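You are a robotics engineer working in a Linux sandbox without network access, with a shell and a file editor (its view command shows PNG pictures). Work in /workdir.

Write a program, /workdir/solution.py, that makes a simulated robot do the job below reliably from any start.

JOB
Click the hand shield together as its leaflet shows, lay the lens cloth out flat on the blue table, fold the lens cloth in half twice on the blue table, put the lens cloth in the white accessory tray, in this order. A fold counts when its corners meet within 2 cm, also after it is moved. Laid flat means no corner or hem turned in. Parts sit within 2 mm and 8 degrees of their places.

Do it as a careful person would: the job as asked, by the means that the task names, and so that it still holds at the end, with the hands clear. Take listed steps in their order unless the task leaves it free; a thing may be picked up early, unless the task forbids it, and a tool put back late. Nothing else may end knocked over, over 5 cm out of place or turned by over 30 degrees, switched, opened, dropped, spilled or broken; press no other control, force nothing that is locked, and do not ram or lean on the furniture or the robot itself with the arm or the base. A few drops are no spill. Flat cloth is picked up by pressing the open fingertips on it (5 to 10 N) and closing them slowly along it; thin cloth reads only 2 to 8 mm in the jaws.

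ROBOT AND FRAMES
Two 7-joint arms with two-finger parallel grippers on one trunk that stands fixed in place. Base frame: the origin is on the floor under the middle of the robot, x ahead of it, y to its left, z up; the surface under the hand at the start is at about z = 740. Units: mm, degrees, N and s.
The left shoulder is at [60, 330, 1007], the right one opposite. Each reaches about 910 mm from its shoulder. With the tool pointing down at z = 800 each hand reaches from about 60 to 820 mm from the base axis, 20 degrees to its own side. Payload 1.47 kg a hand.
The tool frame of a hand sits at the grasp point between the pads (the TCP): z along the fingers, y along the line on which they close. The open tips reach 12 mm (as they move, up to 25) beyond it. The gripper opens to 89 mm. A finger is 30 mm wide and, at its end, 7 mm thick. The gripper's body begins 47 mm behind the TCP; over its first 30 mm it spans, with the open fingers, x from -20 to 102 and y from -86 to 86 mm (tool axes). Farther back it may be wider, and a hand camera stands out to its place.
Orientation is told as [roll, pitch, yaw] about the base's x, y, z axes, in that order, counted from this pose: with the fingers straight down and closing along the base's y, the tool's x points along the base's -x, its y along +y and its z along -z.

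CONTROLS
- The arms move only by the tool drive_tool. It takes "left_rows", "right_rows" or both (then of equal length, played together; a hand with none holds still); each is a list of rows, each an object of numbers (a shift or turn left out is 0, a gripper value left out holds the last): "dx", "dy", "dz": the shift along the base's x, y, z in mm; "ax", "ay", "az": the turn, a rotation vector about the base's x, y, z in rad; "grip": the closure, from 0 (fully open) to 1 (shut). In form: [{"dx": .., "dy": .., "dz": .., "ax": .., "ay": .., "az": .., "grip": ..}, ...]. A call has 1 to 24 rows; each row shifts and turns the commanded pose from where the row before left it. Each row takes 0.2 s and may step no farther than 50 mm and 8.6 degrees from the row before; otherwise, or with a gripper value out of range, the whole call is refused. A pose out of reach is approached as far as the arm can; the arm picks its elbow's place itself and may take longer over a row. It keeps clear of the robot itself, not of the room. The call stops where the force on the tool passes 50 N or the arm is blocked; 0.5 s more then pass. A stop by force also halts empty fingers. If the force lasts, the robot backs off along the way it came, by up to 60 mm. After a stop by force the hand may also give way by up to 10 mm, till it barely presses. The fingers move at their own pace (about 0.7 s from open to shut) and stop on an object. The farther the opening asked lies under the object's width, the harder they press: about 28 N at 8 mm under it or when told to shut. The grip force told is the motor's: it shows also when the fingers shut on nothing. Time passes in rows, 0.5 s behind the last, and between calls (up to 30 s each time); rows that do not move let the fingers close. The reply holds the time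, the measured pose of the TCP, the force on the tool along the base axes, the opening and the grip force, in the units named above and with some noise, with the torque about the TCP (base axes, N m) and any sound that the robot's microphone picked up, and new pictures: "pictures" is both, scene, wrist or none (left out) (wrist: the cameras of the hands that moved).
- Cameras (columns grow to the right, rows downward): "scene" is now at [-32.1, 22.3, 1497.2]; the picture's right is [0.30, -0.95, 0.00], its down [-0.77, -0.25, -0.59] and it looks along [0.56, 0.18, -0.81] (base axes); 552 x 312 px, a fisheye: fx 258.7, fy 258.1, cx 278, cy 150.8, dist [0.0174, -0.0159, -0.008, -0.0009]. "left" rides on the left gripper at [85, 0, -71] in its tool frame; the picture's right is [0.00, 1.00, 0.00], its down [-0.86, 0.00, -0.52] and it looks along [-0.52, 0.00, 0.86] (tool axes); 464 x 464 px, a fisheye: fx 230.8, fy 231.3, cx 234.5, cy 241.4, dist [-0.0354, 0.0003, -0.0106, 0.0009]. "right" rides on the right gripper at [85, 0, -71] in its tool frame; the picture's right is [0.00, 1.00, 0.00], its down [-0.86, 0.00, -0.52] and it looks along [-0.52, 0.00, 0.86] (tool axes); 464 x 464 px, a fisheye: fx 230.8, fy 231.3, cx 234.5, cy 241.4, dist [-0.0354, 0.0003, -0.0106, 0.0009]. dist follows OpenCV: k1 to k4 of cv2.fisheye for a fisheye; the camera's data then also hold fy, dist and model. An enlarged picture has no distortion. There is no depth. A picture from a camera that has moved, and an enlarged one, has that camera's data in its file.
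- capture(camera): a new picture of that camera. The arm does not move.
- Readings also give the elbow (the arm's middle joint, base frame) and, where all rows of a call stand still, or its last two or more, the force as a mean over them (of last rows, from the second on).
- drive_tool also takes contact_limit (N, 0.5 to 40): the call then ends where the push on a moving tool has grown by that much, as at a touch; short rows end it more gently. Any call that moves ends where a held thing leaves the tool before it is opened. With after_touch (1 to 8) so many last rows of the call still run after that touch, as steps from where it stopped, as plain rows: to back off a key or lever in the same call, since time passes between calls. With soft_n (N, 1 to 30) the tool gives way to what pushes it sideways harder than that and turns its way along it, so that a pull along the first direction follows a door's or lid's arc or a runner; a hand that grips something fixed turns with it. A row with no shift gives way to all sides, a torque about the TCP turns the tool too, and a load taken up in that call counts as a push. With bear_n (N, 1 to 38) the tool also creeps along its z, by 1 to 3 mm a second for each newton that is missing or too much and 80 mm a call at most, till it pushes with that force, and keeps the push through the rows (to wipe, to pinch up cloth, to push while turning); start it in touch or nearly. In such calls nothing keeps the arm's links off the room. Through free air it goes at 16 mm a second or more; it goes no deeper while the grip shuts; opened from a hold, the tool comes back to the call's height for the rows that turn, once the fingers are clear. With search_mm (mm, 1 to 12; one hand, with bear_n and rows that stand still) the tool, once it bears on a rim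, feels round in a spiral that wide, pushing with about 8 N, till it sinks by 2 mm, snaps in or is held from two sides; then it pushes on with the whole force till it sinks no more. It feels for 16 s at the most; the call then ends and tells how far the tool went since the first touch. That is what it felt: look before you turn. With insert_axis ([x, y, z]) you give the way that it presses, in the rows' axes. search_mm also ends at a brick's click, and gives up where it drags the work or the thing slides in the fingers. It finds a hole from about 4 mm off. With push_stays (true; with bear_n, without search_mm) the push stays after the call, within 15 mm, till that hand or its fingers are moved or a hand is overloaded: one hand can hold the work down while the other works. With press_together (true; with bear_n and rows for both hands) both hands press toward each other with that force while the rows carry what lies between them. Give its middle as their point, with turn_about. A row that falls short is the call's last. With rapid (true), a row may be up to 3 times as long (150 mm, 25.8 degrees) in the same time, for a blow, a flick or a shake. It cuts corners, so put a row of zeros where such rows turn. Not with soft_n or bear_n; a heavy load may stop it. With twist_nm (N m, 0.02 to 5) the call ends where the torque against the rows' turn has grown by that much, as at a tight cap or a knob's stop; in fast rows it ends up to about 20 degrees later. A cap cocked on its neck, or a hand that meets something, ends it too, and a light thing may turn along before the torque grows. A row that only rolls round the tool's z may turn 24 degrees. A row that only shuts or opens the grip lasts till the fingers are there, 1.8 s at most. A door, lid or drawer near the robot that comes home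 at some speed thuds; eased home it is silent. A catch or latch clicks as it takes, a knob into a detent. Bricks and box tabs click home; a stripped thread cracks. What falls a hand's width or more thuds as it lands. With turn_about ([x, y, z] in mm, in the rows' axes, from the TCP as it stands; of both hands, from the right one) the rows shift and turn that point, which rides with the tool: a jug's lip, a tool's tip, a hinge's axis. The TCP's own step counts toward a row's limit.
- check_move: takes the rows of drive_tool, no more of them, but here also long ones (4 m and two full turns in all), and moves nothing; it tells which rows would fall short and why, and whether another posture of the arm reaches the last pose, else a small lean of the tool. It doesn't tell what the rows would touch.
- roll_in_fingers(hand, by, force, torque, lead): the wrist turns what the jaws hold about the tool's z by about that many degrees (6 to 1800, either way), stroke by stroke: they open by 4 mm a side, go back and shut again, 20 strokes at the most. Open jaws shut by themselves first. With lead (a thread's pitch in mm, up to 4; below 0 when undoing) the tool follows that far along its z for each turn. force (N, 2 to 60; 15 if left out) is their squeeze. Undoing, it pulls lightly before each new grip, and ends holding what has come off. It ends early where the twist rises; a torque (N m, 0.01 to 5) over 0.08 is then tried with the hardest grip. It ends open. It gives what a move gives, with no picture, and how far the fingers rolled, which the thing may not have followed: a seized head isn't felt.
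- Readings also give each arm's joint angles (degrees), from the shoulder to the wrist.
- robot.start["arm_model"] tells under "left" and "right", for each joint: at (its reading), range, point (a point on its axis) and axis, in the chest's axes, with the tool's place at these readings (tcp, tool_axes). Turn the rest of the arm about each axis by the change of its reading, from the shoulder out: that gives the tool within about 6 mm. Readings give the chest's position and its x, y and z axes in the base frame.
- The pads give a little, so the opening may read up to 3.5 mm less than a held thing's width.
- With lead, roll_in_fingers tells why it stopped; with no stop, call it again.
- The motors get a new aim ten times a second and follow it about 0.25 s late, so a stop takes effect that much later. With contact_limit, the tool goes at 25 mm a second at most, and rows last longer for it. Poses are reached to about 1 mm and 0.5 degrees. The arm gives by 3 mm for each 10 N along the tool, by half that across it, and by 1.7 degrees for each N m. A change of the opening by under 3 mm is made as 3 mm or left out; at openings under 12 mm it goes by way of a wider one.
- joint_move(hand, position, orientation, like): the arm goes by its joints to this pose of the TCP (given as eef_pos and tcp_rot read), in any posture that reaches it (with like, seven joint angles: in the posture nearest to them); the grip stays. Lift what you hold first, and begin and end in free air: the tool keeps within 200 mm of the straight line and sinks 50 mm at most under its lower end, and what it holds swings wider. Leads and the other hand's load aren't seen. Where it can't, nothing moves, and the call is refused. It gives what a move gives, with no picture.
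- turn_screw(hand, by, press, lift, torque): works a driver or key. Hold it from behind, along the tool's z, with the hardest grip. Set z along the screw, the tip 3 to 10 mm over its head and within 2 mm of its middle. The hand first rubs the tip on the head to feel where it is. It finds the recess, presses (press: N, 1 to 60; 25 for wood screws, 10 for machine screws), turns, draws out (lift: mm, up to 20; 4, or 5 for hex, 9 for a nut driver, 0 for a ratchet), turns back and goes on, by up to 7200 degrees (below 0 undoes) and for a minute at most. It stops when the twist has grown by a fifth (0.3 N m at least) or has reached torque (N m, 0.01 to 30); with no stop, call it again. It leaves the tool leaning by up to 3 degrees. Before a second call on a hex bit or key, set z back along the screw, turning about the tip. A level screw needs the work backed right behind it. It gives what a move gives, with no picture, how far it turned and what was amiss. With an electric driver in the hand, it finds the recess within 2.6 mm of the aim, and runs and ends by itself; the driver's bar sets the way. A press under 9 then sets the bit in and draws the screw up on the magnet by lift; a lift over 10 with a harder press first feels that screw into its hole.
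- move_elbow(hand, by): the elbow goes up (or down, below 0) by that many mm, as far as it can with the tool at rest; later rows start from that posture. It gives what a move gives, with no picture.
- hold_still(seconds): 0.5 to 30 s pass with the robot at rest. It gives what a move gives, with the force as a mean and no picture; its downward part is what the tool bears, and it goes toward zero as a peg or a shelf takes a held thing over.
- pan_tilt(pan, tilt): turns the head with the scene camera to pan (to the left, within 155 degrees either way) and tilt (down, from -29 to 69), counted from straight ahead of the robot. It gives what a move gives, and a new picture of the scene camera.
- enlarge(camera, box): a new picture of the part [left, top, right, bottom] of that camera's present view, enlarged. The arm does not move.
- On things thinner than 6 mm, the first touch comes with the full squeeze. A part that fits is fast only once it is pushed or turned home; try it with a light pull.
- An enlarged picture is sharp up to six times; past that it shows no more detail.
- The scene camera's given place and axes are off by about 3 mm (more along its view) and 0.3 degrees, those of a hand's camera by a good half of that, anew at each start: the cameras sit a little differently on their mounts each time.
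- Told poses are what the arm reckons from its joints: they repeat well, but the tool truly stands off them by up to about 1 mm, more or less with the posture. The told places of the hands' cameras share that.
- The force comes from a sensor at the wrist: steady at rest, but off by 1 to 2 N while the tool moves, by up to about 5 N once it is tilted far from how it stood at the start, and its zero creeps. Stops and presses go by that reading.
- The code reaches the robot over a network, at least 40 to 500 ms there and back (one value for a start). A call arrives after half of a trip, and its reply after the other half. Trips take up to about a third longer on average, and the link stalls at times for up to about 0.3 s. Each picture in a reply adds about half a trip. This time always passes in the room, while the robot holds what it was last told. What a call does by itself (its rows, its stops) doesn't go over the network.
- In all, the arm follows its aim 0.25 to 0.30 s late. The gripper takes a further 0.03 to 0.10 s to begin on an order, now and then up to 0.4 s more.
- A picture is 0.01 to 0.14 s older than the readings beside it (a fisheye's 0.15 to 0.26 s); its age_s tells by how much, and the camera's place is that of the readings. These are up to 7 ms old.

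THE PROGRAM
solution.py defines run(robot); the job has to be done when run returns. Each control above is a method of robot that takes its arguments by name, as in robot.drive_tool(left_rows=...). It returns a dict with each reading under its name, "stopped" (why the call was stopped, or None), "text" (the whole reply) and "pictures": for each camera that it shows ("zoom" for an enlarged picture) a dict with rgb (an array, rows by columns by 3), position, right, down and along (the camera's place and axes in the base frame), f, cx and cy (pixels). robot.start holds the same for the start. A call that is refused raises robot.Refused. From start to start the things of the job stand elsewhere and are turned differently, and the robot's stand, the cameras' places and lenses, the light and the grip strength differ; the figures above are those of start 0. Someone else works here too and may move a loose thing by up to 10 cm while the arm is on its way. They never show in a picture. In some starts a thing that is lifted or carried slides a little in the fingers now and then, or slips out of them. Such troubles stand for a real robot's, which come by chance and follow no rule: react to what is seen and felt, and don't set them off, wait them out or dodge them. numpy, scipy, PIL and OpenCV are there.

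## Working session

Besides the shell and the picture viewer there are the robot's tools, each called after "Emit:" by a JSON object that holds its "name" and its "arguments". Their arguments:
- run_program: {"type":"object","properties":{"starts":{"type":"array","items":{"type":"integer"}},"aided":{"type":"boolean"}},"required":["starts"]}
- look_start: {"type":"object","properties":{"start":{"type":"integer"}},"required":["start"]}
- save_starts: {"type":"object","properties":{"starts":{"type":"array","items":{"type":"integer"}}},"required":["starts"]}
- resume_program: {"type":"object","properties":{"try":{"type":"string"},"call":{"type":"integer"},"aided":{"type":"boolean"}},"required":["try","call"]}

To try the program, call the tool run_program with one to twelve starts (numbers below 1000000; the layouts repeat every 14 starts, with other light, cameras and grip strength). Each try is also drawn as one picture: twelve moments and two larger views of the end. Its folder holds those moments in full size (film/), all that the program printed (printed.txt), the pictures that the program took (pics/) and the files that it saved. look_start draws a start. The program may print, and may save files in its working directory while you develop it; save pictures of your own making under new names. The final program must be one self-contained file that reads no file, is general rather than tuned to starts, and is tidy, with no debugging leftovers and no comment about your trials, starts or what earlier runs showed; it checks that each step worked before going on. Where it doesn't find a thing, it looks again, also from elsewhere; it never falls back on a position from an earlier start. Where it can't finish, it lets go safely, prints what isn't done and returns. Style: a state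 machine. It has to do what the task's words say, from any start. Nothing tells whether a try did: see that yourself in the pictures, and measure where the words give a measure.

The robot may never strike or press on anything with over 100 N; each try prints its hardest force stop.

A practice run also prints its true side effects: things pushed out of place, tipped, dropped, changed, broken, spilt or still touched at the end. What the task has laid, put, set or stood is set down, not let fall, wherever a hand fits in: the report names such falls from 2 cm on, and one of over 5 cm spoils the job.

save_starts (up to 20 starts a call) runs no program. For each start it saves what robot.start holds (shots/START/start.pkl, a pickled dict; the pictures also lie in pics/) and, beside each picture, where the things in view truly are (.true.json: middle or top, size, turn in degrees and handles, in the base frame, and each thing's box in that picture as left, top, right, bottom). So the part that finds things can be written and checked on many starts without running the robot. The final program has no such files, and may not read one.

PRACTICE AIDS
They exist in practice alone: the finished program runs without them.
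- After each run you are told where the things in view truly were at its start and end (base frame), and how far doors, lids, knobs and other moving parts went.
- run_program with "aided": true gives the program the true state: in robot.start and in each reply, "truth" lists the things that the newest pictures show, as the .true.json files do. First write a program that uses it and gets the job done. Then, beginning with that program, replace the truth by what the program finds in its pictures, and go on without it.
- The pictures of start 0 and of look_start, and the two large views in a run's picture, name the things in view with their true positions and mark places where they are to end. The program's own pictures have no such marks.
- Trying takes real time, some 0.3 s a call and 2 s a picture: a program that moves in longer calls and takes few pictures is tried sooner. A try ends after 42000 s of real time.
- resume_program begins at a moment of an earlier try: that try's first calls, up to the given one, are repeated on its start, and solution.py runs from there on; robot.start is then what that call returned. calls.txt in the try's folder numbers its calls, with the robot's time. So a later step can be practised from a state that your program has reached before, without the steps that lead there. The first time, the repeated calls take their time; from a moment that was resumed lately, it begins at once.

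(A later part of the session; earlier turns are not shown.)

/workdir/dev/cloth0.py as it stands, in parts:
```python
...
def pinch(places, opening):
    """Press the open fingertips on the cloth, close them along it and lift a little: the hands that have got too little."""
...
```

View /workdir/pics/m.png

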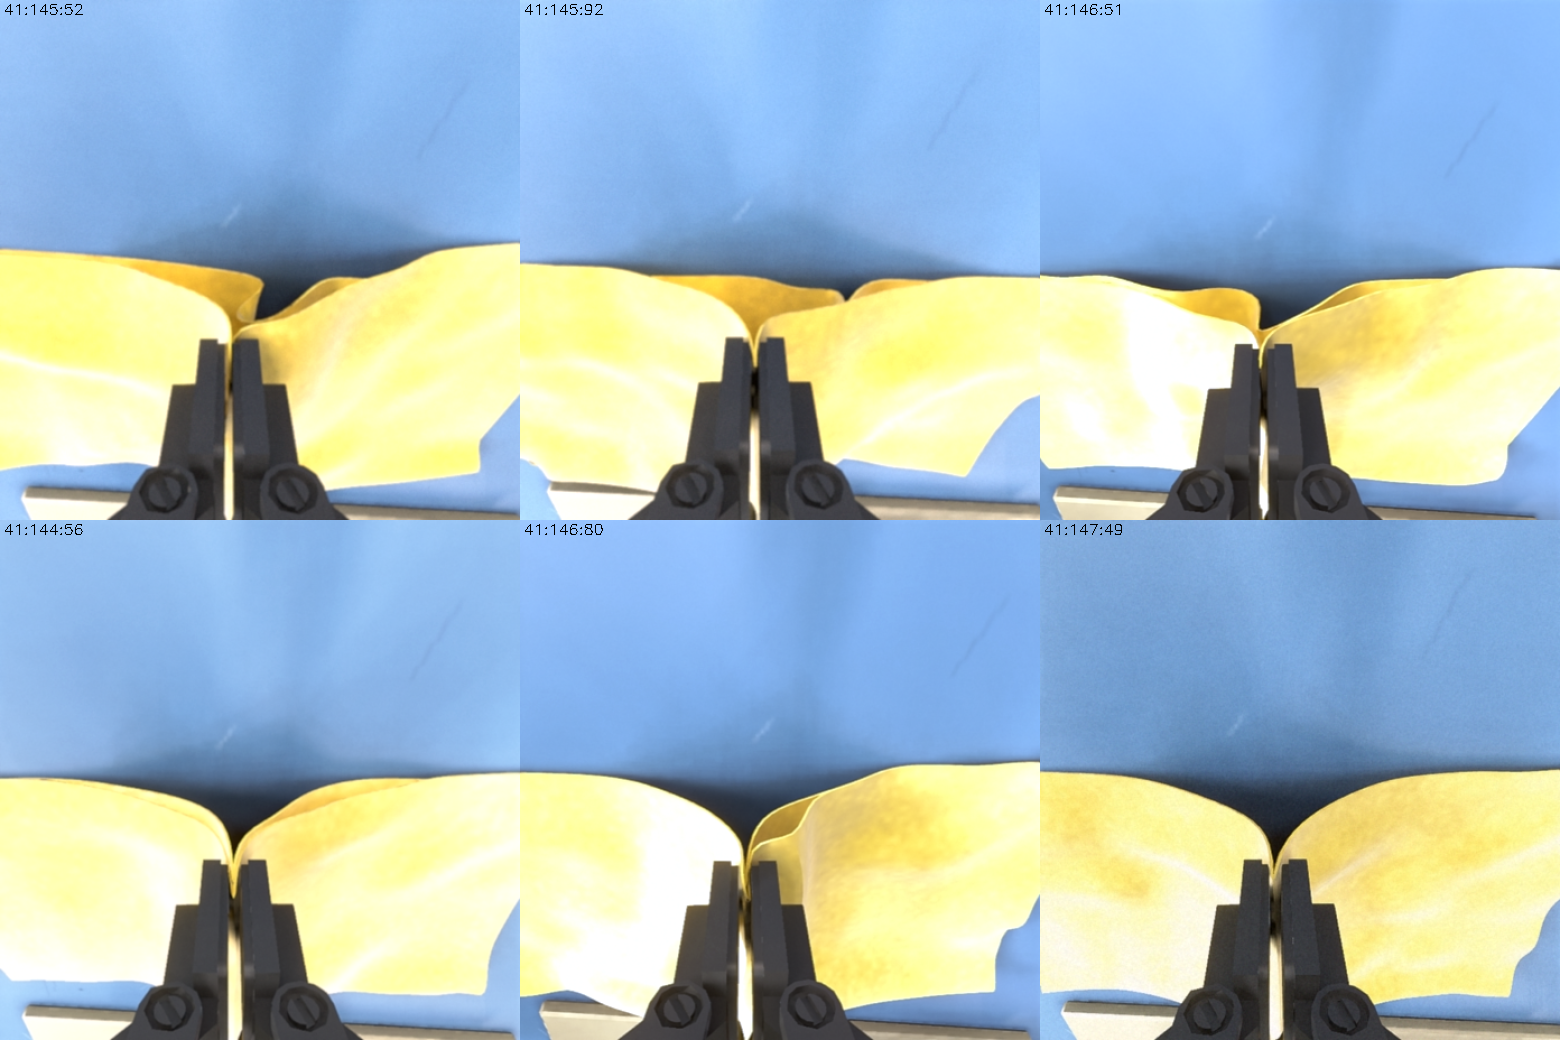

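```bash
cd /workdir/runs; for d in 016_* 017_* 018_* 019_* 021_* 022_* 023_*; do echo "## $d"; grep -v '^t[0-9]' $d/log.txt | cut -c1-200 | head -16; done; cat ../dev/e17.py | cut -c1-220
```

```text
## 016_start2
   cloth flat [[611, 656, 746], [320, 635, 741], [341, 341, 741], [633, 360, 741]] 747.0 1.0
flat area 1.006 [[339, 341], [316, 632], [609, 655], [632, 364]] size 294 292 corner gaps [5, 5, 0, 2] side gaps [1, 1, 1, 1]
GRIP right [484. 376. 750. 274.  -3.  45.] 42 -> 2.5 4.6
GRIP left [465. 622. 743. 274.   1. -12.] 42 -> 2.5 6.9
   cloth hang1 [[598, 562, 781], [590, 568, 782], [308, 495, 782], [316, 486, 772]] 915.0 0.15
   cloth hang1b [[598, 561, 781], [590, 567, 782], [309, 494, 783], [317, 485, 772]] 915.0 0.15
   cloth mid1 [[591, 552, 741], [585, 559, 742], [300, 487, 741], [314, 473, 741]] 865.0 0.22
   cloth laid1 [[611, 471, 741], [606, 480, 741], [310, 456, 741], [314, 459, 741]] 780.0 0.47
   cloth fold1 [[611, 471, 741], [605, 479, 742], [311, 457, 741], [314, 459, 741]] 756.0 0.5
fold1 area 0.540 [[318, 307], [306, 463], [603, 486], [616, 331]] size 298 156 corner gaps [5, 4, 6, 14] side gaps [5, 2, 1, 3]
   cloth open [[611, 471, 741], [605, 479, 742], [311, 457, 741], [314, 459, 741]] 756.0 0.5
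   cloth open [[611, 471, 741], [605, 479, 742], [311, 457, 741], [314, 459, 741]] 756.0 0.5
   cloth E [[611, 471, 741], [605, 479, 742], [311, 457, 741], [314, 459, 741]] 756.0 0.5
E hem [-2.8 -2.3 -1.9]
GRIP left [456. 451. 744. 274.   1. -18.] 42 -> 2.0 28.3
   cloth E lifted [[592, 487, 741], [580, 494, 742], [328, 475, 741], [331, 476, 741]] 772.0 0.46
## 017_start2
   cloth closed [[577, 491, 741], [565, 498, 742], [356, 498, 741], [355, 495, 741]] 771.0 0.44
TRIAL a 8 18 70 7 [0] (2.5, 26.5) -> 2.5 25.9
   cloth lifted [[575, 490, 741], [560, 497, 742], [355, 496, 741], [354, 494, 741]] 782.0 0.44
   cloth  [[575, 490, 741], [560, 497, 742], [355, 496, 741], [354, 494, 741]] 782.0 0.44
   cloth closed [[574, 482, 741], [554, 493, 742], [357, 495, 741], [366, 495, 741]] 776.0 0.44
TRIAL b 8 18 70 7 [50, 30, 0] (3.6, 10.1) -> 3.1 9.2
   cloth lifted [[568, 484, 741], [547, 494, 742], [356, 493, 741], [364, 493, 741]] 789.0 0.44
   cloth  [[568, 484, 741], [547, 494, 742], [356, 493, 741], [364, 493, 741]] 789.0 0.44
   cloth closed [[566, 483, 741], [537, 488, 745], [347, 488, 741], [355, 490, 741]] 771.0 0.43
TRIAL c 8 18 42 4 [0] (3.9, 4.9) -> 2.0 27.9
   cloth lifted [[566, 482, 741], [544, 477, 751], [347, 488, 741], [355, 490, 741]] 771.0 0.43
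   cloth  [[566, 482, 741], [544, 477, 751], [347, 488, 741], [355, 490, 741]] 771.0 0.43
   cloth closed [[578, 479, 741], [564, 481, 744], [375, 486, 748], [376, 487, 741]] 769.0 0.41
TRIAL d 8 18 60 20 [0] (3.6, 8.2) -> 3.1 6.6
   cloth lifted [[578, 479, 741], [564, 481, 744], [370, 482, 754], [374, 487, 741]] 770.0 0.41
   cloth  [[578, 479, 741], [564, 481, 744], [370, 482, 754], [374, 487, 741]] 770.0 0.41
## 018_start2
GRIP left [456. 450. 744. 275.   1. -18.] 62 -> 3.1 6.7
   cloth E lifted [[583, 486, 741], [562, 496, 742], [345, 486, 741], [343, 485, 741]] 772.0 0.45
   cloth O [[586, 506, 741], [568, 520, 742], [338, 515, 741], [327, 503, 741]] 773.0 0.45
O hem 41.5 [ 1.3  2.1 22.1]
GRIP right [462. 387. 749. 275.  -3.  42.] 62 -> 2.8 9.1
   cloth E 60 [[555, 483, 741], [543, 502, 742], [361, 504, 741], [351, 492, 741]] 830.0 0.32
   cloth hang2 [[518, 477, 757], [514, 490, 770], [500, 509, 775], [513, 488, 756]] 920.0 0.08
   cloth laid2 [[480, 473, 741], [470, 491, 745], [438, 521, 747], [475, 496, 744]] 786.0 0.23
   cloth fold2 [[473, 454, 742], [456, 475, 746], [439, 518, 747], [474, 490, 745]] 762.0 0.31
fold2 area 0.323 [[300, 343], [303, 515], [469, 513], [467, 341]] size 167 173 corner gaps [10, 11, 20, 25] side gaps [10, 4, 7, 5]
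   cloth open2 [[473, 454, 742], [456, 475, 746], [439, 518, 747], [474, 490, 745]] 762.0 0.31
GRIP left [315. 357. 743. 225.  -8.  -9.] 40 -> 3.1 28.7
   cloth carried [[381, 899, 840], [359, 896, 845], [361, 849, 805], [364, 870, 806]] 1008.0 0.11
   cloth tray [[464, 856, 749], [445, 840, 750], [402, 821, 749], [415, 837, 756]] 777.0 0.28
## 019_start2
   cloth flat [[611, 656, 746], [320, 635, 741], [341, 341, 741], [633, 360, 741]] 747.0 1.0
flat area 1.006 [[339, 342], [316, 633], [609, 656], [632, 364]] size 294 292 corner gaps [4, 5, 0, 2] side gaps [1, 1, 1, 1]
GRIP right [484. 375. 750. 274.  -3.  44.] 42 -> 2.0 5.6 [-0.6  0.4  6.7]
GRIP left [464. 623. 743. 274.   1. -12.] 42 -> 2.5 3.6 [ 0.1 -0.9  7.4]
   cloth hang1 [[602, 561, 778], [595, 570, 777], [312, 493, 785], [319, 485, 774]] 915.0 0.13
   cloth fold1 [[615, 482, 741], [611, 494, 741], [317, 463, 741], [319, 459, 741]] 757.0 0.5
fold1 area 0.526 [[331, 318], [313, 467], [606, 502], [624, 353]] size 295 151 corner gaps [1, 5, 6, 4] side gaps [2, 1, 1, 2]
   cloth E [[615, 482, 741], [611, 494, 741], [317, 463, 741], [319, 459, 741]] 757.0 0.5
hem [-3.  -2.5 -2. ]
   cloth E [[615, 482, 741], [611, 494, 741], [317, 463, 741], [319, 459, 741]] 757.0 0.5
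hem [-3.4 -2.9 -2.4]
O [155.06826599  31.84914565] 45.0
GRIP right [474. 364. 750. 277.  -5.  45.] 54 -> 2.8 7.8 [-0.   2.4  6.7]
GRIP left [463. 461. 744. 277.   2. -18.] 54 -> 3.1 6.5 [ 0.1 -1.   5.3]
   cloth E lifted [[602, 479, 741], [588, 496, 741], [348, 463, 741], [346, 460, 741]] 768.0 0.43
   cloth hang2 [[317, 424, 741], [325, 444, 757], [313, 459, 771], [323, 448, 768]] 908.0 0.08
## 021_start2
variant 15 44 -14 10
   cloth before [[611, 471, 741], [605, 479, 742], [311, 457, 741], [314, 459, 741]] 756.0 0.5
   cloth closed [[593, 489, 741], [579, 498, 741], [335, 485, 741], [338, 483, 741]] 760.0 0.45
moved [[-18.0, 18.0], [-26.0, 19.0], [24.0, 28.0], [24.0, 24.0]]
   cloth lifted [[592, 491, 741], [575, 500, 741], [331, 483, 741], [334, 481, 741]] 779.0 0.46
moved [[-19.0, 20.0], [-30.0, 21.0], [20.0, 26.0], [20.0, 22.0]]
## 022_start2
variant 24 44 -14 10
   cloth before [[611, 471, 741], [605, 479, 742], [311, 457, 741], [314, 459, 741]] 756.0 0.5
   cloth closed [[595, 489, 741], [582, 498, 741], [337, 486, 741], [341, 486, 741]] 760.0 0.46
moved [[-16.0, 18.0], [-23.0, 19.0], [26.0, 29.0], [27.0, 27.0]]
   cloth lifted [[596, 489, 741], [575, 500, 742], [330, 482, 741], [334, 481, 741]] 777.0 0.46
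moved [[-15.0, 18.0], [-30.0, 21.0], [19.0, 25.0], [20.0, 22.0]]
## 023_start2
variant 15 44 0 18
   cloth before [[611, 471, 741], [605, 479, 742], [311, 457, 741], [314, 459, 741]] 756.0 0.5
   cloth closed [[597, 486, 741], [585, 495, 742], [334, 477, 741], [337, 478, 741]] 757.0 0.46
moved [[-14.0, 15.0], [-20.0, 16.0], [23.0, 20.0], [23.0, 19.0]]
   cloth lifted [[597, 486, 741], [579, 496, 741], [327, 473, 741], [329, 474, 741]] 777.0 0.47
moved [[-14.0, 15.0], [-26.0, 17.0], [16.0, 16.0], [15.0, 15.0]]
def reach_of(opening): return np.interp(opening, [0, 28, 51, 63, 75, 88], [24.7, 25.2, 22.9, 20.6, 17.6, 12.6])
def corners(rig, tag):
    rig.enlarge('left', [130, 150, 340, 360]); return np.array(ct(rig.seen, tag)['own_corners'])
def run(robot):
    rig = Rig(robot); L = rig.left
    n = int(os.path.basename(os.getcwd())[:3])
    force, opening, lean, inset = {21: (15, 44, -14, 10), 22: (24, 44, -14, 10), 23: (15, 44, 0, 18)}.get(n, (15, 44, -14, 10))
    log('variant', force, opening, lean, inset)
    C = Cloth(rig, 320, 322.5)
    c = np.array([[318, 307], [306, 463], [603, 486], [616, 331]], float)
    a, b = (c[0] + c[3]) / 2, (c[1] + c[2]) / 2
    w = unit(b - a); yaw = bearing(w) + 180
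    s = footing(L, b - inset * w, yaw, lean)
    gap = TIP - reach_of(opening)
    follow(rig, {L: [shifted(backed(s, -gap), dz=28), shifted(backed(s, -gap), dz=4)]}, opening=opening)
    k0 = corners(rig, 'before')
    rig.drive({L: [{}, {}, {}]}, bear_n=force, insert_axis=[0, 0, -1])
    rig.drive({L: [{'grip': 1.0}, {}]})
    k1 = corners(rig, 'closed'); log('moved', np.round((k1 - k0)[:, :2]).tolist())
    rig.drive({L: [{'dz': 10.0}] * 3})
    k1 = corners(rig, 'lifted'); log('moved', np.round((k1 - k0)[:, :2]).tolist())
```

```bash
cd /workdir; python3 - <<'E'
import json,glob,numpy as np
R=[json.loads(l) for f in sorted(glob.glob('runs/039_*/pinch.jsonl')) for l in open(f)]
out=[]
for p in R:
    w=np.radians(p['way']); line=np.array([np.cos(w),np.sin(w),0]); fwd=np.array([line[1],-line[0],0])
    i,j=(0,3) if p['hand']=='right' else (1,2)
    K=np.array(p['K']); K2=np.array(p['K2']); tip=np.array(p['pos1'])
    off=(tip-(K[i]+K[j])/2)@fwd; dn,df=(K2[i]-K[i])@fwd,(K2[j]-K[j])@fwd
    res=[]
    for k in '12':
        F=np.array(p['F'+k])-p['F0']; T=1000*(np.array(p['T'+k])-p['T0']); h=-25*np.cos(np.radians(p['lean']))-14*abs(np.sin(np.radians(p['lean'])))
        res+= [(h*(F@fwd)-T@line)/F[2], F@fwd, F[2]]
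    out.append((p['hand'][0],p['roll'],p['opening'],p['force'],p['lean'],*res,off,(dn+df)/2))
for hand in 'lr':
    A=np.array([o[1:] for o in out if o[0]==hand],float)
    for a in A[np.argsort(A[:,0])]: print(hand,'roll %5.2f o %2.0f f %2.0f lean %3.0f | e %5.1f Fu %4.1f Fz %4.1f | closed e %5.1f Fu %4.1f Fz %4.1f | off %5.1f mid moved %5.1f'%tuple(a))
E
```

```text
l roll -1.07 o 45 f  8 lean   0 | e 17641.3 Fu  0.1 Fz  7.4 | closed e  60.1 Fu -0.2 Fz  9.6 | off   2.8 mid moved   1.0
l roll -0.98 o 50 f  8 lean -12 | e 16322.6 Fu -0.4 Fz  4.9 | closed e -17863.7 Fu -2.6 Fz  9.4 | off  -3.2 mid moved   1.1
l roll -0.91 o 68 f  8 lean -12 | e -5123.0 Fu -0.6 Fz  7.8 | closed e -6576.6 Fu -2.8 Fz 17.7 | off   3.1 mid moved   2.6
l roll -0.88 o 30 f  8 lean -12 | e -22601.4 Fu -1.8 Fz  8.8 | closed e -7848.4 Fu -0.0 Fz  7.6 | off   8.4 mid moved   9.5
l roll -0.87 o 40 f  8 lean -12 | e -6078.9 Fu -0.6 Fz  8.1 | closed e -3751.7 Fu -1.5 Fz 10.0 | off  -4.2 mid moved  -0.5
l roll -0.81 o 35 f  8 lean -25 | e 12723.0 Fu -0.5 Fz  7.0 | closed e 5491.1 Fu  1.4 Fz  7.2 | off   1.0 mid moved   4.1
l roll -0.73 o 68 f 16 lean -12 | e 3798.1 Fu  0.1 Fz 12.8 | closed e -2486.2 Fu -5.4 Fz 29.1 | off  -2.8 mid moved   3.4
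l roll -0.68 o 68 f  8 lean -25 | e -9472.9 Fu -1.3 Fz  7.4 | closed e -3419.4 Fu -0.2 Fz 14.6 | off  -4.9 mid moved   0.6
l roll -0.51 o 30 f  8 lean -25 | e -14312.8 Fu -0.9 Fz  7.7 | closed e -9872.7 Fu -1.3 Fz  7.0 | off   2.3 mid moved   3.6
l roll -0.31 o 68 f  8 lean -12 | e -14858.6 Fu -1.0 Fz  8.7 | closed e -3368.4 Fu -1.7 Fz 17.1 | off   5.8 mid moved   3.6
l roll -0.31 o 45 f  4 lean   8 | e 20651.3 Fu -0.3 Fz  3.4 | closed e -9803.2 Fu -0.1 Fz  5.1 | off   8.1 mid moved  -1.0
l roll -0.25 o 68 f  4 lean   8 | e 13993.1 Fu -0.9 Fz  5.1 | closed e -2728.3 Fu -3.3 Fz 14.0 | off  -0.8 mid moved   4.9
l roll -0.21 o 45 f  8 lean -12 | e -10495.4 Fu -1.6 Fz  8.5 | closed e -10231.6 Fu -1.3 Fz 11.3 | off   2.1 mid moved   4.7
l roll -0.19 o 68 f  8 lean -12 | e -22224.5 Fu -0.6 Fz  8.1 | closed e -4494.0 Fu -1.8 Fz 15.6 | off   0.8 mid moved   1.5
l roll -0.16 o 40 f  8 lean   8 | e -26266.1 Fu -1.1 Fz  3.3 | closed e -21538.2 Fu -0.4 Fz  4.1 | off  -1.8 mid moved  -0.2
l roll -0.14 o 58 f  8 lean   0 | e -3525.5 Fu -1.7 Fz  8.3 | closed e -2438.6 Fu -0.3 Fz 11.9 | off   6.3 mid moved   3.4
l roll -0.01 o 58 f  4 lean -12 | e 2288.9 Fu -0.7 Fz  4.6 | closed e 10929.8 Fu  0.8 Fz  8.3 | off   1.1 mid moved   4.2
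l roll -0.01 o 50 f  8 lean   8 | e -21387.4 Fu -1.3 Fz  8.5 | closed e -12748.7 Fu -0.5 Fz 11.1 | off   0.4 mid moved   5.1
l roll -0.01 o 50 f 16 lean   8 | e -13770.2 Fu -2.4 Fz 17.1 | closed e -6297.2 Fu -0.9 Fz 19.9 | off  -6.6 mid moved   5.7
l roll  0.06 o 35 f  4 lean   0 | e -7932.7 Fu -0.4 Fz  5.1 | closed e -14689.8 Fu -0.5 Fz  4.9 | off   2.9 mid moved   2.3
l roll  0.09 o 30 f 16 lean   8 | e -6640.8 Fu -2.6 Fz 15.1 | closed e -2789.7 Fu -0.7 Fz 14.4 | off  -3.5 mid moved   0.5
l roll  0.16 o 58 f  4 lean   0 | e -50398.6 Fu  0.1 Fz  3.4 | closed e -11750.3 Fu -0.1 Fz  9.8 | off  -8.6 mid moved  10.9
l roll  0.36 o 58 f  4 lean   0 | e -38532.8 Fu  0.1 Fz  4.9 | closed e -8125.2 Fu -2.4 Fz 12.1 | off   1.7 mid moved   0.9
l roll  0.72 o 30 f  8 lean -25 | e 11407.3 Fu -0.1 Fz  3.6 | closed e 3130.8 Fu  0.9 Fz  3.3 | off  -5.2 mid moved  -1.1
l roll  0.74 o 58 f  4 lean   0 | e -30313.4 Fu -0.3 Fz  3.6 | closed e 1903.3 Fu -2.1 Fz  8.5 | off   4.9 mid moved   3.9
l roll  0.75 o 68 f  8 lean   0 | e -34906.0 Fu -2.0 Fz  8.6 | closed e -10421.4 Fu -3.6 Fz 17.3 | off  -1.9 mid moved   4.0
l roll  0.78 o 68 f  8 lean -25 | e -16063.2 Fu -1.6 Fz  8.0 | closed e 10909.6 Fu  1.6 Fz 13.8 | off   3.3 mid moved   9.8
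l roll  0.87 o 35 f  8 lean -25 | e -10426.1 Fu -1.2 Fz  9.5 | closed e 9918.9 Fu  1.0 Fz  7.3 | off  -2.8 mid moved  -4.9
l roll  0.99 o 45 f  8 lean   8 | e -28075.7 Fu -1.7 Fz  8.6 | closed e -7021.7 Fu -0.4 Fz  8.7 | off   6.0 mid moved   6.5
l roll  0.99 o 68 f  8 lean   0 | e -37417.5 Fu -2.1 Fz  8.8 | closed e -7624.7 Fu -2.5 Fz 15.5 | off  -9.8 mid moved  -1.2
r roll -1.23 o 35 f  8 lean  30 | e 17139.1 Fu  0.4 Fz  7.6 | closed e 5425.5 Fu  0.9 Fz  7.3 | off  -4.9 mid moved -14.4
r roll -1.20 o 68 f  4 lean  47 | e 25164.7 Fu -0.1 Fz  4.7 | closed e -8935.1 Fu  0.7 Fz  7.3 | off   4.8 mid moved   4.1
r roll -1.13 o 40 f  4 lean  45 | e 11726.0 Fu -0.3 Fz  2.5 | closed e -3376.8 Fu  0.5 Fz  3.1 | off   1.0 mid moved   4.5
r roll -0.96 o 40 f  8 lean  45 | e -26271.6 Fu -0.3 Fz  7.6 | closed e -3523.7 Fu -1.8 Fz  8.2 | off   0.3 mid moved  -1.5
r roll -0.54 o 58 f  8 lean  40 | e -7297.0 Fu -0.9 Fz  8.2 | closed e -15539.1 Fu -1.2 Fz 10.3 | off  -7.3 mid moved  -0.5
r roll -0.52 o 45 f  4 lean  44 | e 17243.8 Fu -0.4 Fz  2.9 | closed e -154.7 Fu  0.2 Fz  3.2 | off  -3.2 mid moved  -5.1
r roll -0.52 o 30 f  8 lean  38 | e 5284.9 Fu -1.1 Fz  7.6 | closed e -7081.8 Fu  0.3 Fz  7.1 | off  -1.5 mid moved  -0.0
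r roll -0.51 o 40 f  8 lean  42 | e 20493.7 Fu -0.5 Fz  4.9 | closed e -6384.8 Fu  0.4 Fz  4.7 | off   3.6 mid moved   1.0
r roll -0.44 o 68 f  8 lean  37 | e -8648.3 Fu -0.8 Fz  5.8 | closed e -18733.9 Fu -5.0 Fz 11.2 | off   4.9 mid moved   1.1
r roll -0.42 o 68 f 16 lean  30 | e -2620.5 Fu -1.6 Fz 11.2 | closed e 2391.7 Fu  4.0 Fz 17.0 | off   1.3 mid moved  10.0
r roll -0.39 o 40 f  8 lean  38 | e -8971.9 Fu -1.2 Fz  3.5 | closed e 9973.3 Fu -0.5 Fz  3.9 | off  -6.4 mid moved  -3.0
r roll -0.28 o 68 f  8 lean  30 | e -18387.7 Fu -0.1 Fz  8.7 | closed e -10663.2 Fu  0.5 Fz 13.0 | off  10.0 mid moved   0.9
r roll -0.18 o 50 f  8 lean  30 | e -13705.7 Fu -0.6 Fz  7.3 | closed e -5878.3 Fu -1.2 Fz  8.5 | off  -3.8 mid moved   0.0
r roll -0.11 o 35 f  4 lean  30 | e -24252.8 Fu -0.6 Fz  5.4 | closed e -8488.4 Fu -0.4 Fz  4.8 | off   1.9 mid moved   2.6
r roll  0.08 o 58 f  8 lean  32 | e -30432.4 Fu -0.6 Fz  7.8 | closed e 3191.9 Fu -1.0 Fz  9.4 | off  -1.2 mid moved   6.1
r roll  0.09 o 30 f  4 lean  30 | e 9661.8 Fu -0.3 Fz  4.3 | closed e -8791.1 Fu -0.6 Fz  4.3 | off  -1.9 mid moved  -5.8
r roll  0.14 o 30 f  8 lean  30 | e -17598.9 Fu -1.1 Fz  7.4 | closed e -8898.2 Fu -1.2 Fz  7.8 | off   3.3 mid moved   5.5
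r roll  0.34 o 50 f  8 lean  39 | e -35246.2 Fu -0.4 Fz  6.8 | closed e -2374.7 Fu -0.5 Fz  7.8 | off   1.0 mid moved  -3.7
r roll  0.46 o 45 f  8 lean  41 | e -24249.5 Fu -0.2 Fz  6.2 | closed e -4024.3 Fu -0.5 Fz  7.3 | off  -0.2 mid moved  -1.5
r roll  0.62 o 30 f 16 lean  30 | e -25312.3 Fu -1.8 Fz 14.7 | closed e -6693.2 Fu -2.3 Fz 13.5 | off   6.7 mid moved   8.1
r roll  0.76 o 40 f  8 lean  30 | e 1412.6 Fu -1.1 Fz  7.1 | closed e 3325.9 Fu  0.0 Fz  6.3 | off  -1.3 mid moved  -1.9
r roll  0.82 o 35 f  4 lean  30 | e -60097.0 Fu -0.2 Fz  1.0 | closed e -200.2 Fu -1.6 Fz  2.1 | off   2.3 mid moved  -1.0
r roll  0.83 o 50 f  8 lean  40 | e -30388.0 Fu -0.9 Fz  7.3 | closed e -10764.7 Fu -4.5 Fz  9.3 | off  -7.3 mid moved  -4.6
r roll  1.03 o 58 f  8 lean  47 | e -30617.4 Fu -0.8 Fz  7.6 | closed e -3108.2 Fu -0.7 Fz  8.7 | off   4.0 mid moved  11.9
r roll  1.06 o 58 f  8 lean  42 | e -27553.1 Fu -0.5 Fz  5.8 | closed e -6998.7 Fu -1.9 Fz  8.7 | off -10.2 mid moved   0.4
r roll  1.12 o 58 f 16 lean  37 | e -13557.6 Fu -0.7 Fz 11.8 | closed e -4725.1 Fu -1.2 Fz 14.8 | off  -1.9 mid moved  -0.0
r roll  1.21 o 40 f  4 lean  48 | e -27812.0 Fu -0.6 Fz  5.0 | closed e -1576.4 Fu -0.6 Fz  4.7 | off   3.2 mid moved  -0.8
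r roll  1.25 o 40 f  8 lean  30 | e -26182.1 Fu -0.7 Fz  6.5 | closed e -2926.7 Fu -1.0 Fz  6.8 | off   7.2 mid moved   9.5
r roll  1.28 o 30 f  8 lean  30 | e -23559.4 Fu -1.9 Fz  9.9 | closed e -2459.9 Fu  1.2 Fz  8.0 | off  -6.5 mid moved   8.6
r roll  1.29 o 45 f  8 lean  30 | e -40446.7 Fu -1.1 Fz  4.7 | closed e 1903.3 Fu -1.5 Fz  5.6 | off   5.2 mid moved   9.0
```

```bash
cd /workdir; cat > dev/v49.py <<'E'
import json,glob,re,sys,numpy as np
from scipy.spatial.transform import Rotation
DOWN=np.diag([-1.,1,-1])
def parse(l,h):
    m=re.search(r' '+h+r' (\[\S+\]) (\[\S+\]) F(\[\S+\]) T(\[\S+\]) w([\d.]+)/([\d.]+)',l)
    return m and [np.array(json.loads(m[i])) for i in range(1,7)]
def balance(L,n,h):
    rows=[parse(l,h) for l in L[max(0,n-12):n] if l.startswith('t')]; rows=[r for r in rows if r]
    air,pr,sh=rows[-3:]
    A=Rotation.from_euler('xyz',pr[1],degrees=True).as_matrix()@DOWN
    F=pr[2]-air[2]; T=1000*(pr[3]-air[3]); y=A[:,1].copy(); y[2]=0; y/=np.linalg.norm(y); y*=np.sign(y[0]); line=np.array([-y[1],y[0],0])
    hgt=740-pr[0][2]
    return (hgt*(F@y)-T@line)/F[2],F[2],np.degrees(np.arcsin(A[2,1]*np.sign(A[0,1])))
if __name__=='__main__':
  for f in sorted(glob.glob('runs/041_start14[4-7]/log.txt')):
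    L=open(f).read().split('\n')
    for n,l in enumerate(L):
        if l.startswith('  K strip'):
            k=next(i for i in range(n,len(L)) if L[i].startswith('  shut')); h=next(x for x in L[n:] if 'K hung' in x)
            print(f[9:17],'left e %.0f F %.1f tilt %.1f'%balance(L,k,'l'),'| right e %.0f F %.1f tilt %.1f'%balance(L,k,'r'),re.search(r'all \d+',h)[0])
  for f in sorted(glob.glob('runs/040_*/pinch.jsonl')):
    L=open(f.replace('pinch.jsonl','log.txt')).read().split('\n'); P=[json.loads(l) for l in open(f)]
    for p,n in zip(P,[n for n,l in enumerate(L) if l.startswith('  trial')]):
        k=max(i for i in range(n) if L[i].startswith('  shut'))
        w=np.radians(p['way']); fwd=np.array([np.sin(w),-np.cos(w)]); D=(np.array(p['K3'])-np.array(p.get('K2',p['K1'])))[:,:2]@fwd
        try: print(f[9:17],p['cells'],p['method'],'left e %.0f F %.1f tilt %.1f'%balance(L,k,'l'),'T %.0f %.0f  L %.0f %.0f'%tuple(D),p['w3'][1])
        except Exception as e: print(e)
E
python3 dev/v49.py
```

```text
start144 left e -13 F 10.6 tilt -0.4 | right e 16 F 5.6 tilt 0.5 all 21
start145 left e -7 F 9.4 tilt -0.1 | right e 20 F 7.1 tilt 0.5 all 194
start145 left e -22 F 9.6 tilt -0.2 | right e 4 F 8.1 tilt 0.1 all 127
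start146 left e -8 F 9.9 tilt 0.2 | right e -26 F 11.3 tilt 3.2 all 173
start146 left e -17 F 10.2 tilt 0.3 | right e -31 F 7.6 tilt 2.0 all 24
start147 left e -0 F 9.4 tilt 0.1 | right e 11 F 9.0 tilt 0.4 all 35Traceback (most recent call last):
  File "/workdir/dev/v49.py", line 24, in <module>
    k=max(i for i in range(n) if L[i].startswith('  shut'))
ValueError: max() iterable argument is empty
```

```bash
cd /workdir; grep -B9 -m1 "  trial" runs/040_start132/log.txt | cut -c1-260; for r in 021 022 023; do grep '^t[0-9]' runs/${r}_start2/log.txt | cut -c1-140 | tail -5; done
```

```text
t286.1  
t287.6 l [365.0,486.9,770.2] [0.0,-12.1,-82.2] F[0.5,-0.3,-0.1] T[0.03,0.06,-0.03] w40.0/0.0 J[-30,3,0,150,21,32,48] r [383.6,375.8,772.4] [-0.1,47.3,-82.4] F[0.5,0.3,-0.1] T[0.01,0.04,0.05] w40.0/0.0 J[33,68,41,77,-1,9,-55]  
t289.0 l [365.2,487.9,768.3] [0.1,-11.9,-82.1] F[-1.3,-1.8,9.2] T[0.06,0.15,0.0] w40.5/1.5 J[-30,4,0,150,21,32,48] r [383.8,375.6,768.5] [0.2,47.6,-82.2] F[-0.6,-1.4,7.4] T[0.06,0.05,0.03] w40.0/0.2 J[33,69,42,77,-1,8,-56]  
t291.6 l [366.7,487.7,768.9] [0.6,-11.7,-82.4] F[1.6,-1.3,10.6] T[0.02,0.0,-0.03] w1.9/27.9 J[-30,4,0,150,21,31,47] r [383.7,377.7,769.2] [0.9,48.0,-81.6] F[1.1,2.1,7.3] T[0.16,0.06,0.07] w3.5/27.9 J[33,69,42,77,-2,8,-56]  
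t292.8 l [364.2,487.1,775.7] [0.1,-12.0,-82.2] F[0.5,-1.4,0.2] T[-0.04,0.02,-0.01] w1.9/27.3 J[-30,2,0,150,20,33,48] r [382.5,375.2,774.8] [0.3,47.4,-81.9] F[0.2,1.5,2.3] T[0.04,0.1,0.08] w2.4/28.1 J[33,68,41,78,-1,9,-55]  
  pinch 40 r[59 69]=2.4 l[ 45 160]=1.9
t294.0 l [364.9,486.7,802.8] [0.1,-12.0,-82.2] F[0.5,-3.4,0.0] T[-0.02,-0.01,0.01] w1.9/27.6 J[-30,-2,-1,150,17,38,51] r [381.7,373.9,800.6] [-0.5,46.9,-82.5] F[0.1,3.2,0.0] T[0.07,0.06,0.06] w1.9/28.4 J[32,64,41,79,-1,11,-53]  
t295.2 l [365.2,487.0,802.9] [0.2,-12.0,-82.2] F[0.7,-3.2,0.0] T[-0.07,0.0,-0.01] w1.9/28.1 J[-30,-2,-1,150,17,38,51] r [381.9,374.1,801.0] [-0.5,46.9,-82.5] F[0.0,3.3,-0.5] T[0.14,0.06,0.05] w1.9/27.6 J[32,64,41,79,-1,11,-53]  
  pic 024_trials cloth [[17,174,6],[257,206,1],[258,208,8],[19,174,18]] top 52 open 0.42 pairs 242 241 | 7 12 all 243
  trial 15 sim [1.9, 1.9]
t290.3 l [455.4,456.9,770.3] [0.1,-14.3,-85.4] F[0.5,0.4,0.1] T[-0.05,0.07,0.03] w44.5/0.1 J[-8,14,-13,135,28,38,48] r [329.5,94.0,1014.5] [
t291.7 l [457.4,457.6,767.5] [0.0,-14.0,-85.3] F[-2.6,-1.5,16.3] T[-0.01,0.38,0.08] w45.6/3.8 J[-8,15,-13,134,28,37,49]  
t297.5 l [459.5,459.0,769.1] [0.8,-13.9,-85.6] F[-0.2,1.0,16.1] T[0.11,0.05,0.05] w2.5/9.8 J[-8,15,-13,135,28,37,48]  
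t298.8 l [454.6,457.1,789.9] [0.2,-13.9,-85.5] F[0.4,0.4,0.3] T[-0.05,0.05,0.03] w2.0/10.2 J[-8,11,-14,135,25,40,51]  
t290.3 l [455.4,456.9,770.3] [0.1,-14.3,-85.4] F[0.5,0.4,0.1] T[-0.05,0.07,0.03] w44.5/0.1 J[-8,14,-13,135,28,38,48] r [329.5,94.0,1014.5] [
t291.7 l [458.1,457.8,767.2] [-0.1,-13.9,-85.3] F[-3.5,-2.8,24.1] T[0.05,0.56,0.1] w45.9/5.6 J[-8,15,-13,134,28,37,49]  
t297.5 l [459.7,459.8,769.1] [1.1,-13.8,-85.5] F[-2.8,0.6,25.3] T[0.17,0.24,0.06] w3.6/5.1 J[-8,15,-13,135,29,36,48]  
t298.8 l [455.0,456.7,787.0] [0.3,-14.2,-85.8] F[0.3,0.4,0.5] T[-0.05,0.04,0.03] w2.0/28.3 J[-8,11,-14,135,26,40,50]  
t290.5 l [455.3,457.5,766.8] [0.3,-0.3,-85.5] F[0.3,0.2,0.1] T[-0.02,0.03,0.02] w44.5/0.1 J[-3,12,-13,140,7,27,71] r [329.5,94.1,1014.5] [0.
t291.9 l [457.6,457.7,765.1] [0.2,-0.2,-85.5] F[-3.2,-0.8,17.4] T[-0.05,0.41,0.06] w45.6/3.2 J[-3,13,-13,139,7,27,71]  
t297.7 l [459.6,458.1,766.5] [0.7,0.0,-85.5] F[-0.4,-0.2,16.1] T[0.04,0.03,0.02] w2.5/7.4 J[-3,13,-13,140,7,26,71]  
t299.0 l [455.2,456.8,787.6] [0.2,-0.1,-85.5] F[0.5,-0.1,0.1] T[0.01,0.07,0.02] w2.5/7.1 J[-2,9,-14,140,4,30,73]  
```

```bash
cd /workdir; sed -i "s/k=max(i for i in range(n) if L\[i\].startswith('  shut'))/k=max(i for i in range(n) if L[i].startswith('  pinch'))-1/" dev/v49.py; python3 dev/v49.py | tail -25
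```

```text
start125 15 sim left e -8 F 10.8 tilt 0.4 T 28 -26  L 30 -23 2.0
start125 12 tent left e -0 F 9.7 tilt 0.0 T 27 -14  L 28 -13 3.6
start125 9 tent left e -19 F 8.2 tilt 0.0 T 11 -20  L 7 -21 2.0
start126 15 tent left e -4 F 9.2 tilt 0.4 T 42 -20  L -11 -9 2.2
start126 12 tent left e -13 F 9.4 tilt 0.0 T 34 -27  L 23 -15 3.0
start126 9 tent left e 8 F 7.6 tilt 0.0 T 6 -22  L 3 -8 1.9
start127 15 sim left e -1 F 13.0 tilt 0.2 T 22 -25  L 29 -26 2.6
start127 12 tent left e -10 F 10.1 tilt -0.1 T 47 -35  L 31 -24 2.9
start127 9 sim left e -7 F 8.9 tilt -0.1 T 4 -29  L -1 -17 1.6
start129 15 cross left e 395 F 0.3 tilt 0.0 T 35 -29  L 0 -20 2.3
start129 15 tent left e -0 F 9.5 tilt 0.0 T 36 -17  L -4 -9 2.3
start129 12 tent left e -8 F 9.0 tilt 0.0 T 22 -21  L 4 -13 2.1
start129 9 cross left e 14 F 4.0 tilt 0.3 T 5 -34  L 5 -1 2.3
start130 15 tent left e 5 F 8.1 tilt 0.0 T 39 -30  L 37 -19 3.1
start130 12 sim left e -13 F 8.5 tilt 0.2 T 30 -4  L 25 -2 2.9
start130 9 tent left e 0 F 8.9 tilt -0.1 T 15 -32  L 16 -31 2.9
start132 15 sim left e -3 F 9.3 tilt 0.1 T 23 -29  L 27 -26 1.9
start132 12 tent left e -2 F 8.4 tilt 0.3 T 20 -17  L 5 -6 10.8
start132 9 tent left e -9 F 2.9 tilt -0.1 T 19 -6  L 13 -1 2.4
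start133 15 tent left e -9 F 9.2 tilt 0.1 T 33 -25  L -2 -5 6.0
start133 12 tent left e -18 F 9.4 tilt 0.0 T 14 -33  L 16 -29 2.4
start133 9 notch left e 7 F 9.8 tilt -0.2 T 20 -37  L 19 -16 2.4
start134 15 tent left e -12 F 10.9 tilt -0.1 T 25 -21  L 1 -18 10.5
start134 12 notch left e -8 F 10.7 tilt 0.0 T 34 -21  L 17 -19 2.0
start134 9 tent left e -14 F 9.0 tilt 0.1 T -3 -10  L -2 -11 0.0
```

```bash
cd /workdir/dev; cp -r /workdir/dev /tmp/dev_bak_043; cat t21.py; cat fake.py | head -120
```

```text
import sys, pickle; sys.path.insert(0,'/workdir'); sys.path.insert(0,'/workdir/dev')
import fake; from fake import *
S.corner_shot = S.peek
POLY = {}
def _plan(self, pic, centre, half, z, step=1.0):
    self.pic, self.z, self.step = pic, z, step; half = np.broadcast_to(half, 2); self.origin = np.asarray(centre[:2], float) - half
    i, j = np.mgrid[:int(2 * half[0] / step) + 1, :int(2 * half[1] / step) + 1]
    self.x, self.y = self.origin[0] + i * step, self.origin[1] + j * step; self.seen = np.ones(i.shape, bool)
    self.rgb = np.zeros(i.shape + (3,), np.uint8); self.rgb[:] = (90, 140, 210)
    cv2.fillPoly(self.rgb, [np.round(self.cell(np.array(POLY['p'], float) + POLY['o'])).astype(np.int32)], (230, 200, 60))
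S.Plan.__init__ = _plan
S.hem_near = lambda pic, p, w: p
S.Tray.find = lambda self: S.look_over(self.arm, self.pose.origin[:2] + [0, -40], 330)
def sq(u, v, d, w, a): return [np.array([u, v]) + i * d / 2 * heading(a) + j * w / 2 * heading(a + 90) for i, j in ((-1, -1), (-1, 1), (1, 1), (1, -1))]
only = sys.argv[2:]
for k in map(int, sys.argv[1].split(',')):
    f = Fake(k); f.grip = 2.0; f.o = np.r_[ZONES[k], 740]; rig = S.Rig(f); rig.note(f.reply()); rig.left.sync(); rig.right.sync()
    z = S.Zone.__new__(S.Zone); z.origin = POLY['o'] = S.SEEN['o'] = np.array(ZONES[k], float); T = S.Tray(rig, z); C = S.Cloth(rig, z, T)
    print('==== layout', k); rig.right.park()
    def step(name, poly, fn):
        if only and name not in only: return
        print('--', name)
        if poly is not None: POLY['p'] = poly; f.quiet = True; C.survey(); f.quiet = False
        fn()
    T.pose = level(z(265, 400), 740, -20); f.quiet = bool(only); T.slide_to(T.aside); f.quiet = False
    step('round', sq(140, 130, 90, 180, 10), lambda: (C.trail(False, None), POLY.update(p=[(25, 45), (150, 40), (260, 100), (130, 120)]), rig.left.move(rig.left.aim + [130, 100, 90]), C.take_tail(),
         POLY.update(p=[(300, 25), (300, 280), (60, 160)]), C.take_next_corner(), C.spread()))
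    for comb in (False,):
        step('lay', sq(170, 160, 250, 280, -8), lambda: C.lay_back(comb))
    step('slide', sq(115, 180, 226, 290, 5), lambda: (print(C.spread_out, C.overhangs, C.placed), C.slide()))
    step('turn', sq(165, 175, 290, 265, 0), C.turn_round)
    step('fold1', sq(168, 182, 293, 293, 3), lambda: (print(C.flat, C.placed), C.fold_once()))
    POLY['bare'] = [0, 6]; step('fold2', sq(160, 100, 300, 148, 7), lambda: (print(C.halved), C.fold_again()))
    step('stow', sq(123, 95, 150, 152, 0), lambda: (print(C.quartered), C.stow(), T.slide_to(level(z(265, 460), 740, 20))))
import sys, pickle; sys.path.insert(0,'/workdir'); sys.path.insert(0,'/workdir/dev')
import numpy as np, solution as S, clear
from core import *
S.log = lambda *a: None; S.peek = lambda *a, **k: None; S.ct = S.peek; S.Arm.look = S.peek; S.Rig.note = S._note
class Fake:
    """Kinematic stand-in: reports reach, joint margins and clearance between the arms."""
    class Refused(Exception): pass
    def __init__(self, k, grip=4.2):
        self.start = pickle.load(open(f'/workdir/shots/{k}/start.pkl', 'rb')); self.s = dict(self.start); self.grip = grip
        self.m = {h: Kinematics(self.start['arm_model'][h], np.array(self.start['chest position']), self.start['chest axes']) for h in ('left', 'right')}
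        self.J = {h: np.radians(self.start[h + '_joint angles']) for h in self.m}; self.pose = {h: self.m[h].forward(self.J[h])[:2] for h in self.m}; self.t = 0; self.quiet = False
    def reply(self):
        for h in self.m:
            self.s[h + '_eef_pos'] = list(self.pose[h][0]); self.s[h + '_tcp_rot'] = angles_of(self.pose[h][1]); self.s[h + '_joint angles'] = list(np.degrees(self.J[h]))
        return dict(self.s, stopped=None, text='')
    def joint_move(self, hand, position, orientation, like=None):
        R = Rotation.from_euler('xyz', orientation, degrees=True).as_matrix() @ DOWN
        self.pose[hand] = np.array(position), R; self.J[hand] = self.m[hand].posture(*self.pose[hand]); self.t += 3
        print('  joint_move', hand, np.round(position)); return self.reply()
    def drive_tool(self, left_rows=None, right_rows=None, **o):
        rows = {h: r for h, r in (('left', left_rows), ('right', right_rows)) if r}; worst = {h: 999 for h in rows}; g = (999,); low = {h: 999 for h in rows}
        for i in range(len(next(iter(rows.values())))):
            self.t += .2
            for h, r in rows.items():
                r = r[i]; d = np.array([r.get(k, 0) for k in ('dx', 'dy', 'dz', 'ax', 'ay', 'az')], float)
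                assert length(d[:3]) <= 50 and length(d[3:]) <= .1501, d
                P, R = self.pose[h]; self.pose[h] = P + d[:3], Rotation.from_rotvec(d[3:]).as_matrix() @ R
                if 'grip' in r: self.s[h + '_grasp_force'] = 28; self.s[h + '_grip_width'] = max(self.grip, 88.8 * (1 - r['grip']))
                seed = self.J[h].copy(); seed[2] *= .7; j = self.m[h].solve(*self.pose[h], seed)
                if j is None: worst[h] = -999
                else: self.J[h] = j; worst[h] = min(worst[h], self.m[h].margin(j))
            g = min(g, clear.gap(self.m['left'], self.J['left'], self.m['right'], self.J['right']) + (str(np.round(self.pose['right'][0] - self.o).astype(int)),))
        if 'bear_n' in o:
            for h in rows:
                P, R = self.pose[h]; self.pose[h] = P - UP * (P[2] + 25 * R[2, 2] - 13 * abs(R[2, 0]) - 740), R
        self.t += .7
        if not self.quiet and 'bear_n' not in o: print('  t%.0f' % self.t, ' '.join('%s %s lean %d margin %d J%s' % (h[0], np.round(self.pose[h][0] + 25 * self.pose[h][1][:, 2] - self.o).astype(int), np.degrees(np.arccos(min(1, -self.pose[h][1][2, 2]))), worst[h], np.degrees(self.J[h])[[2, 4, 5, 6]].astype(int)) for h in rows), 'gap', g)
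        return self.reply()
ZONES = {0: (320, 322.5), 1: (370, 172.5), 7: (370, 122.5)}
def make_old(k):
    f = Fake(k); f.o = np.r_[ZONES[k], 740]; rig = S.Rig(f); rig.note(f.reply()); rig.left.sync(); rig.right.sync()
    return f, rig, S.Cloth(rig, S.Zone(ZONES[k]))
```

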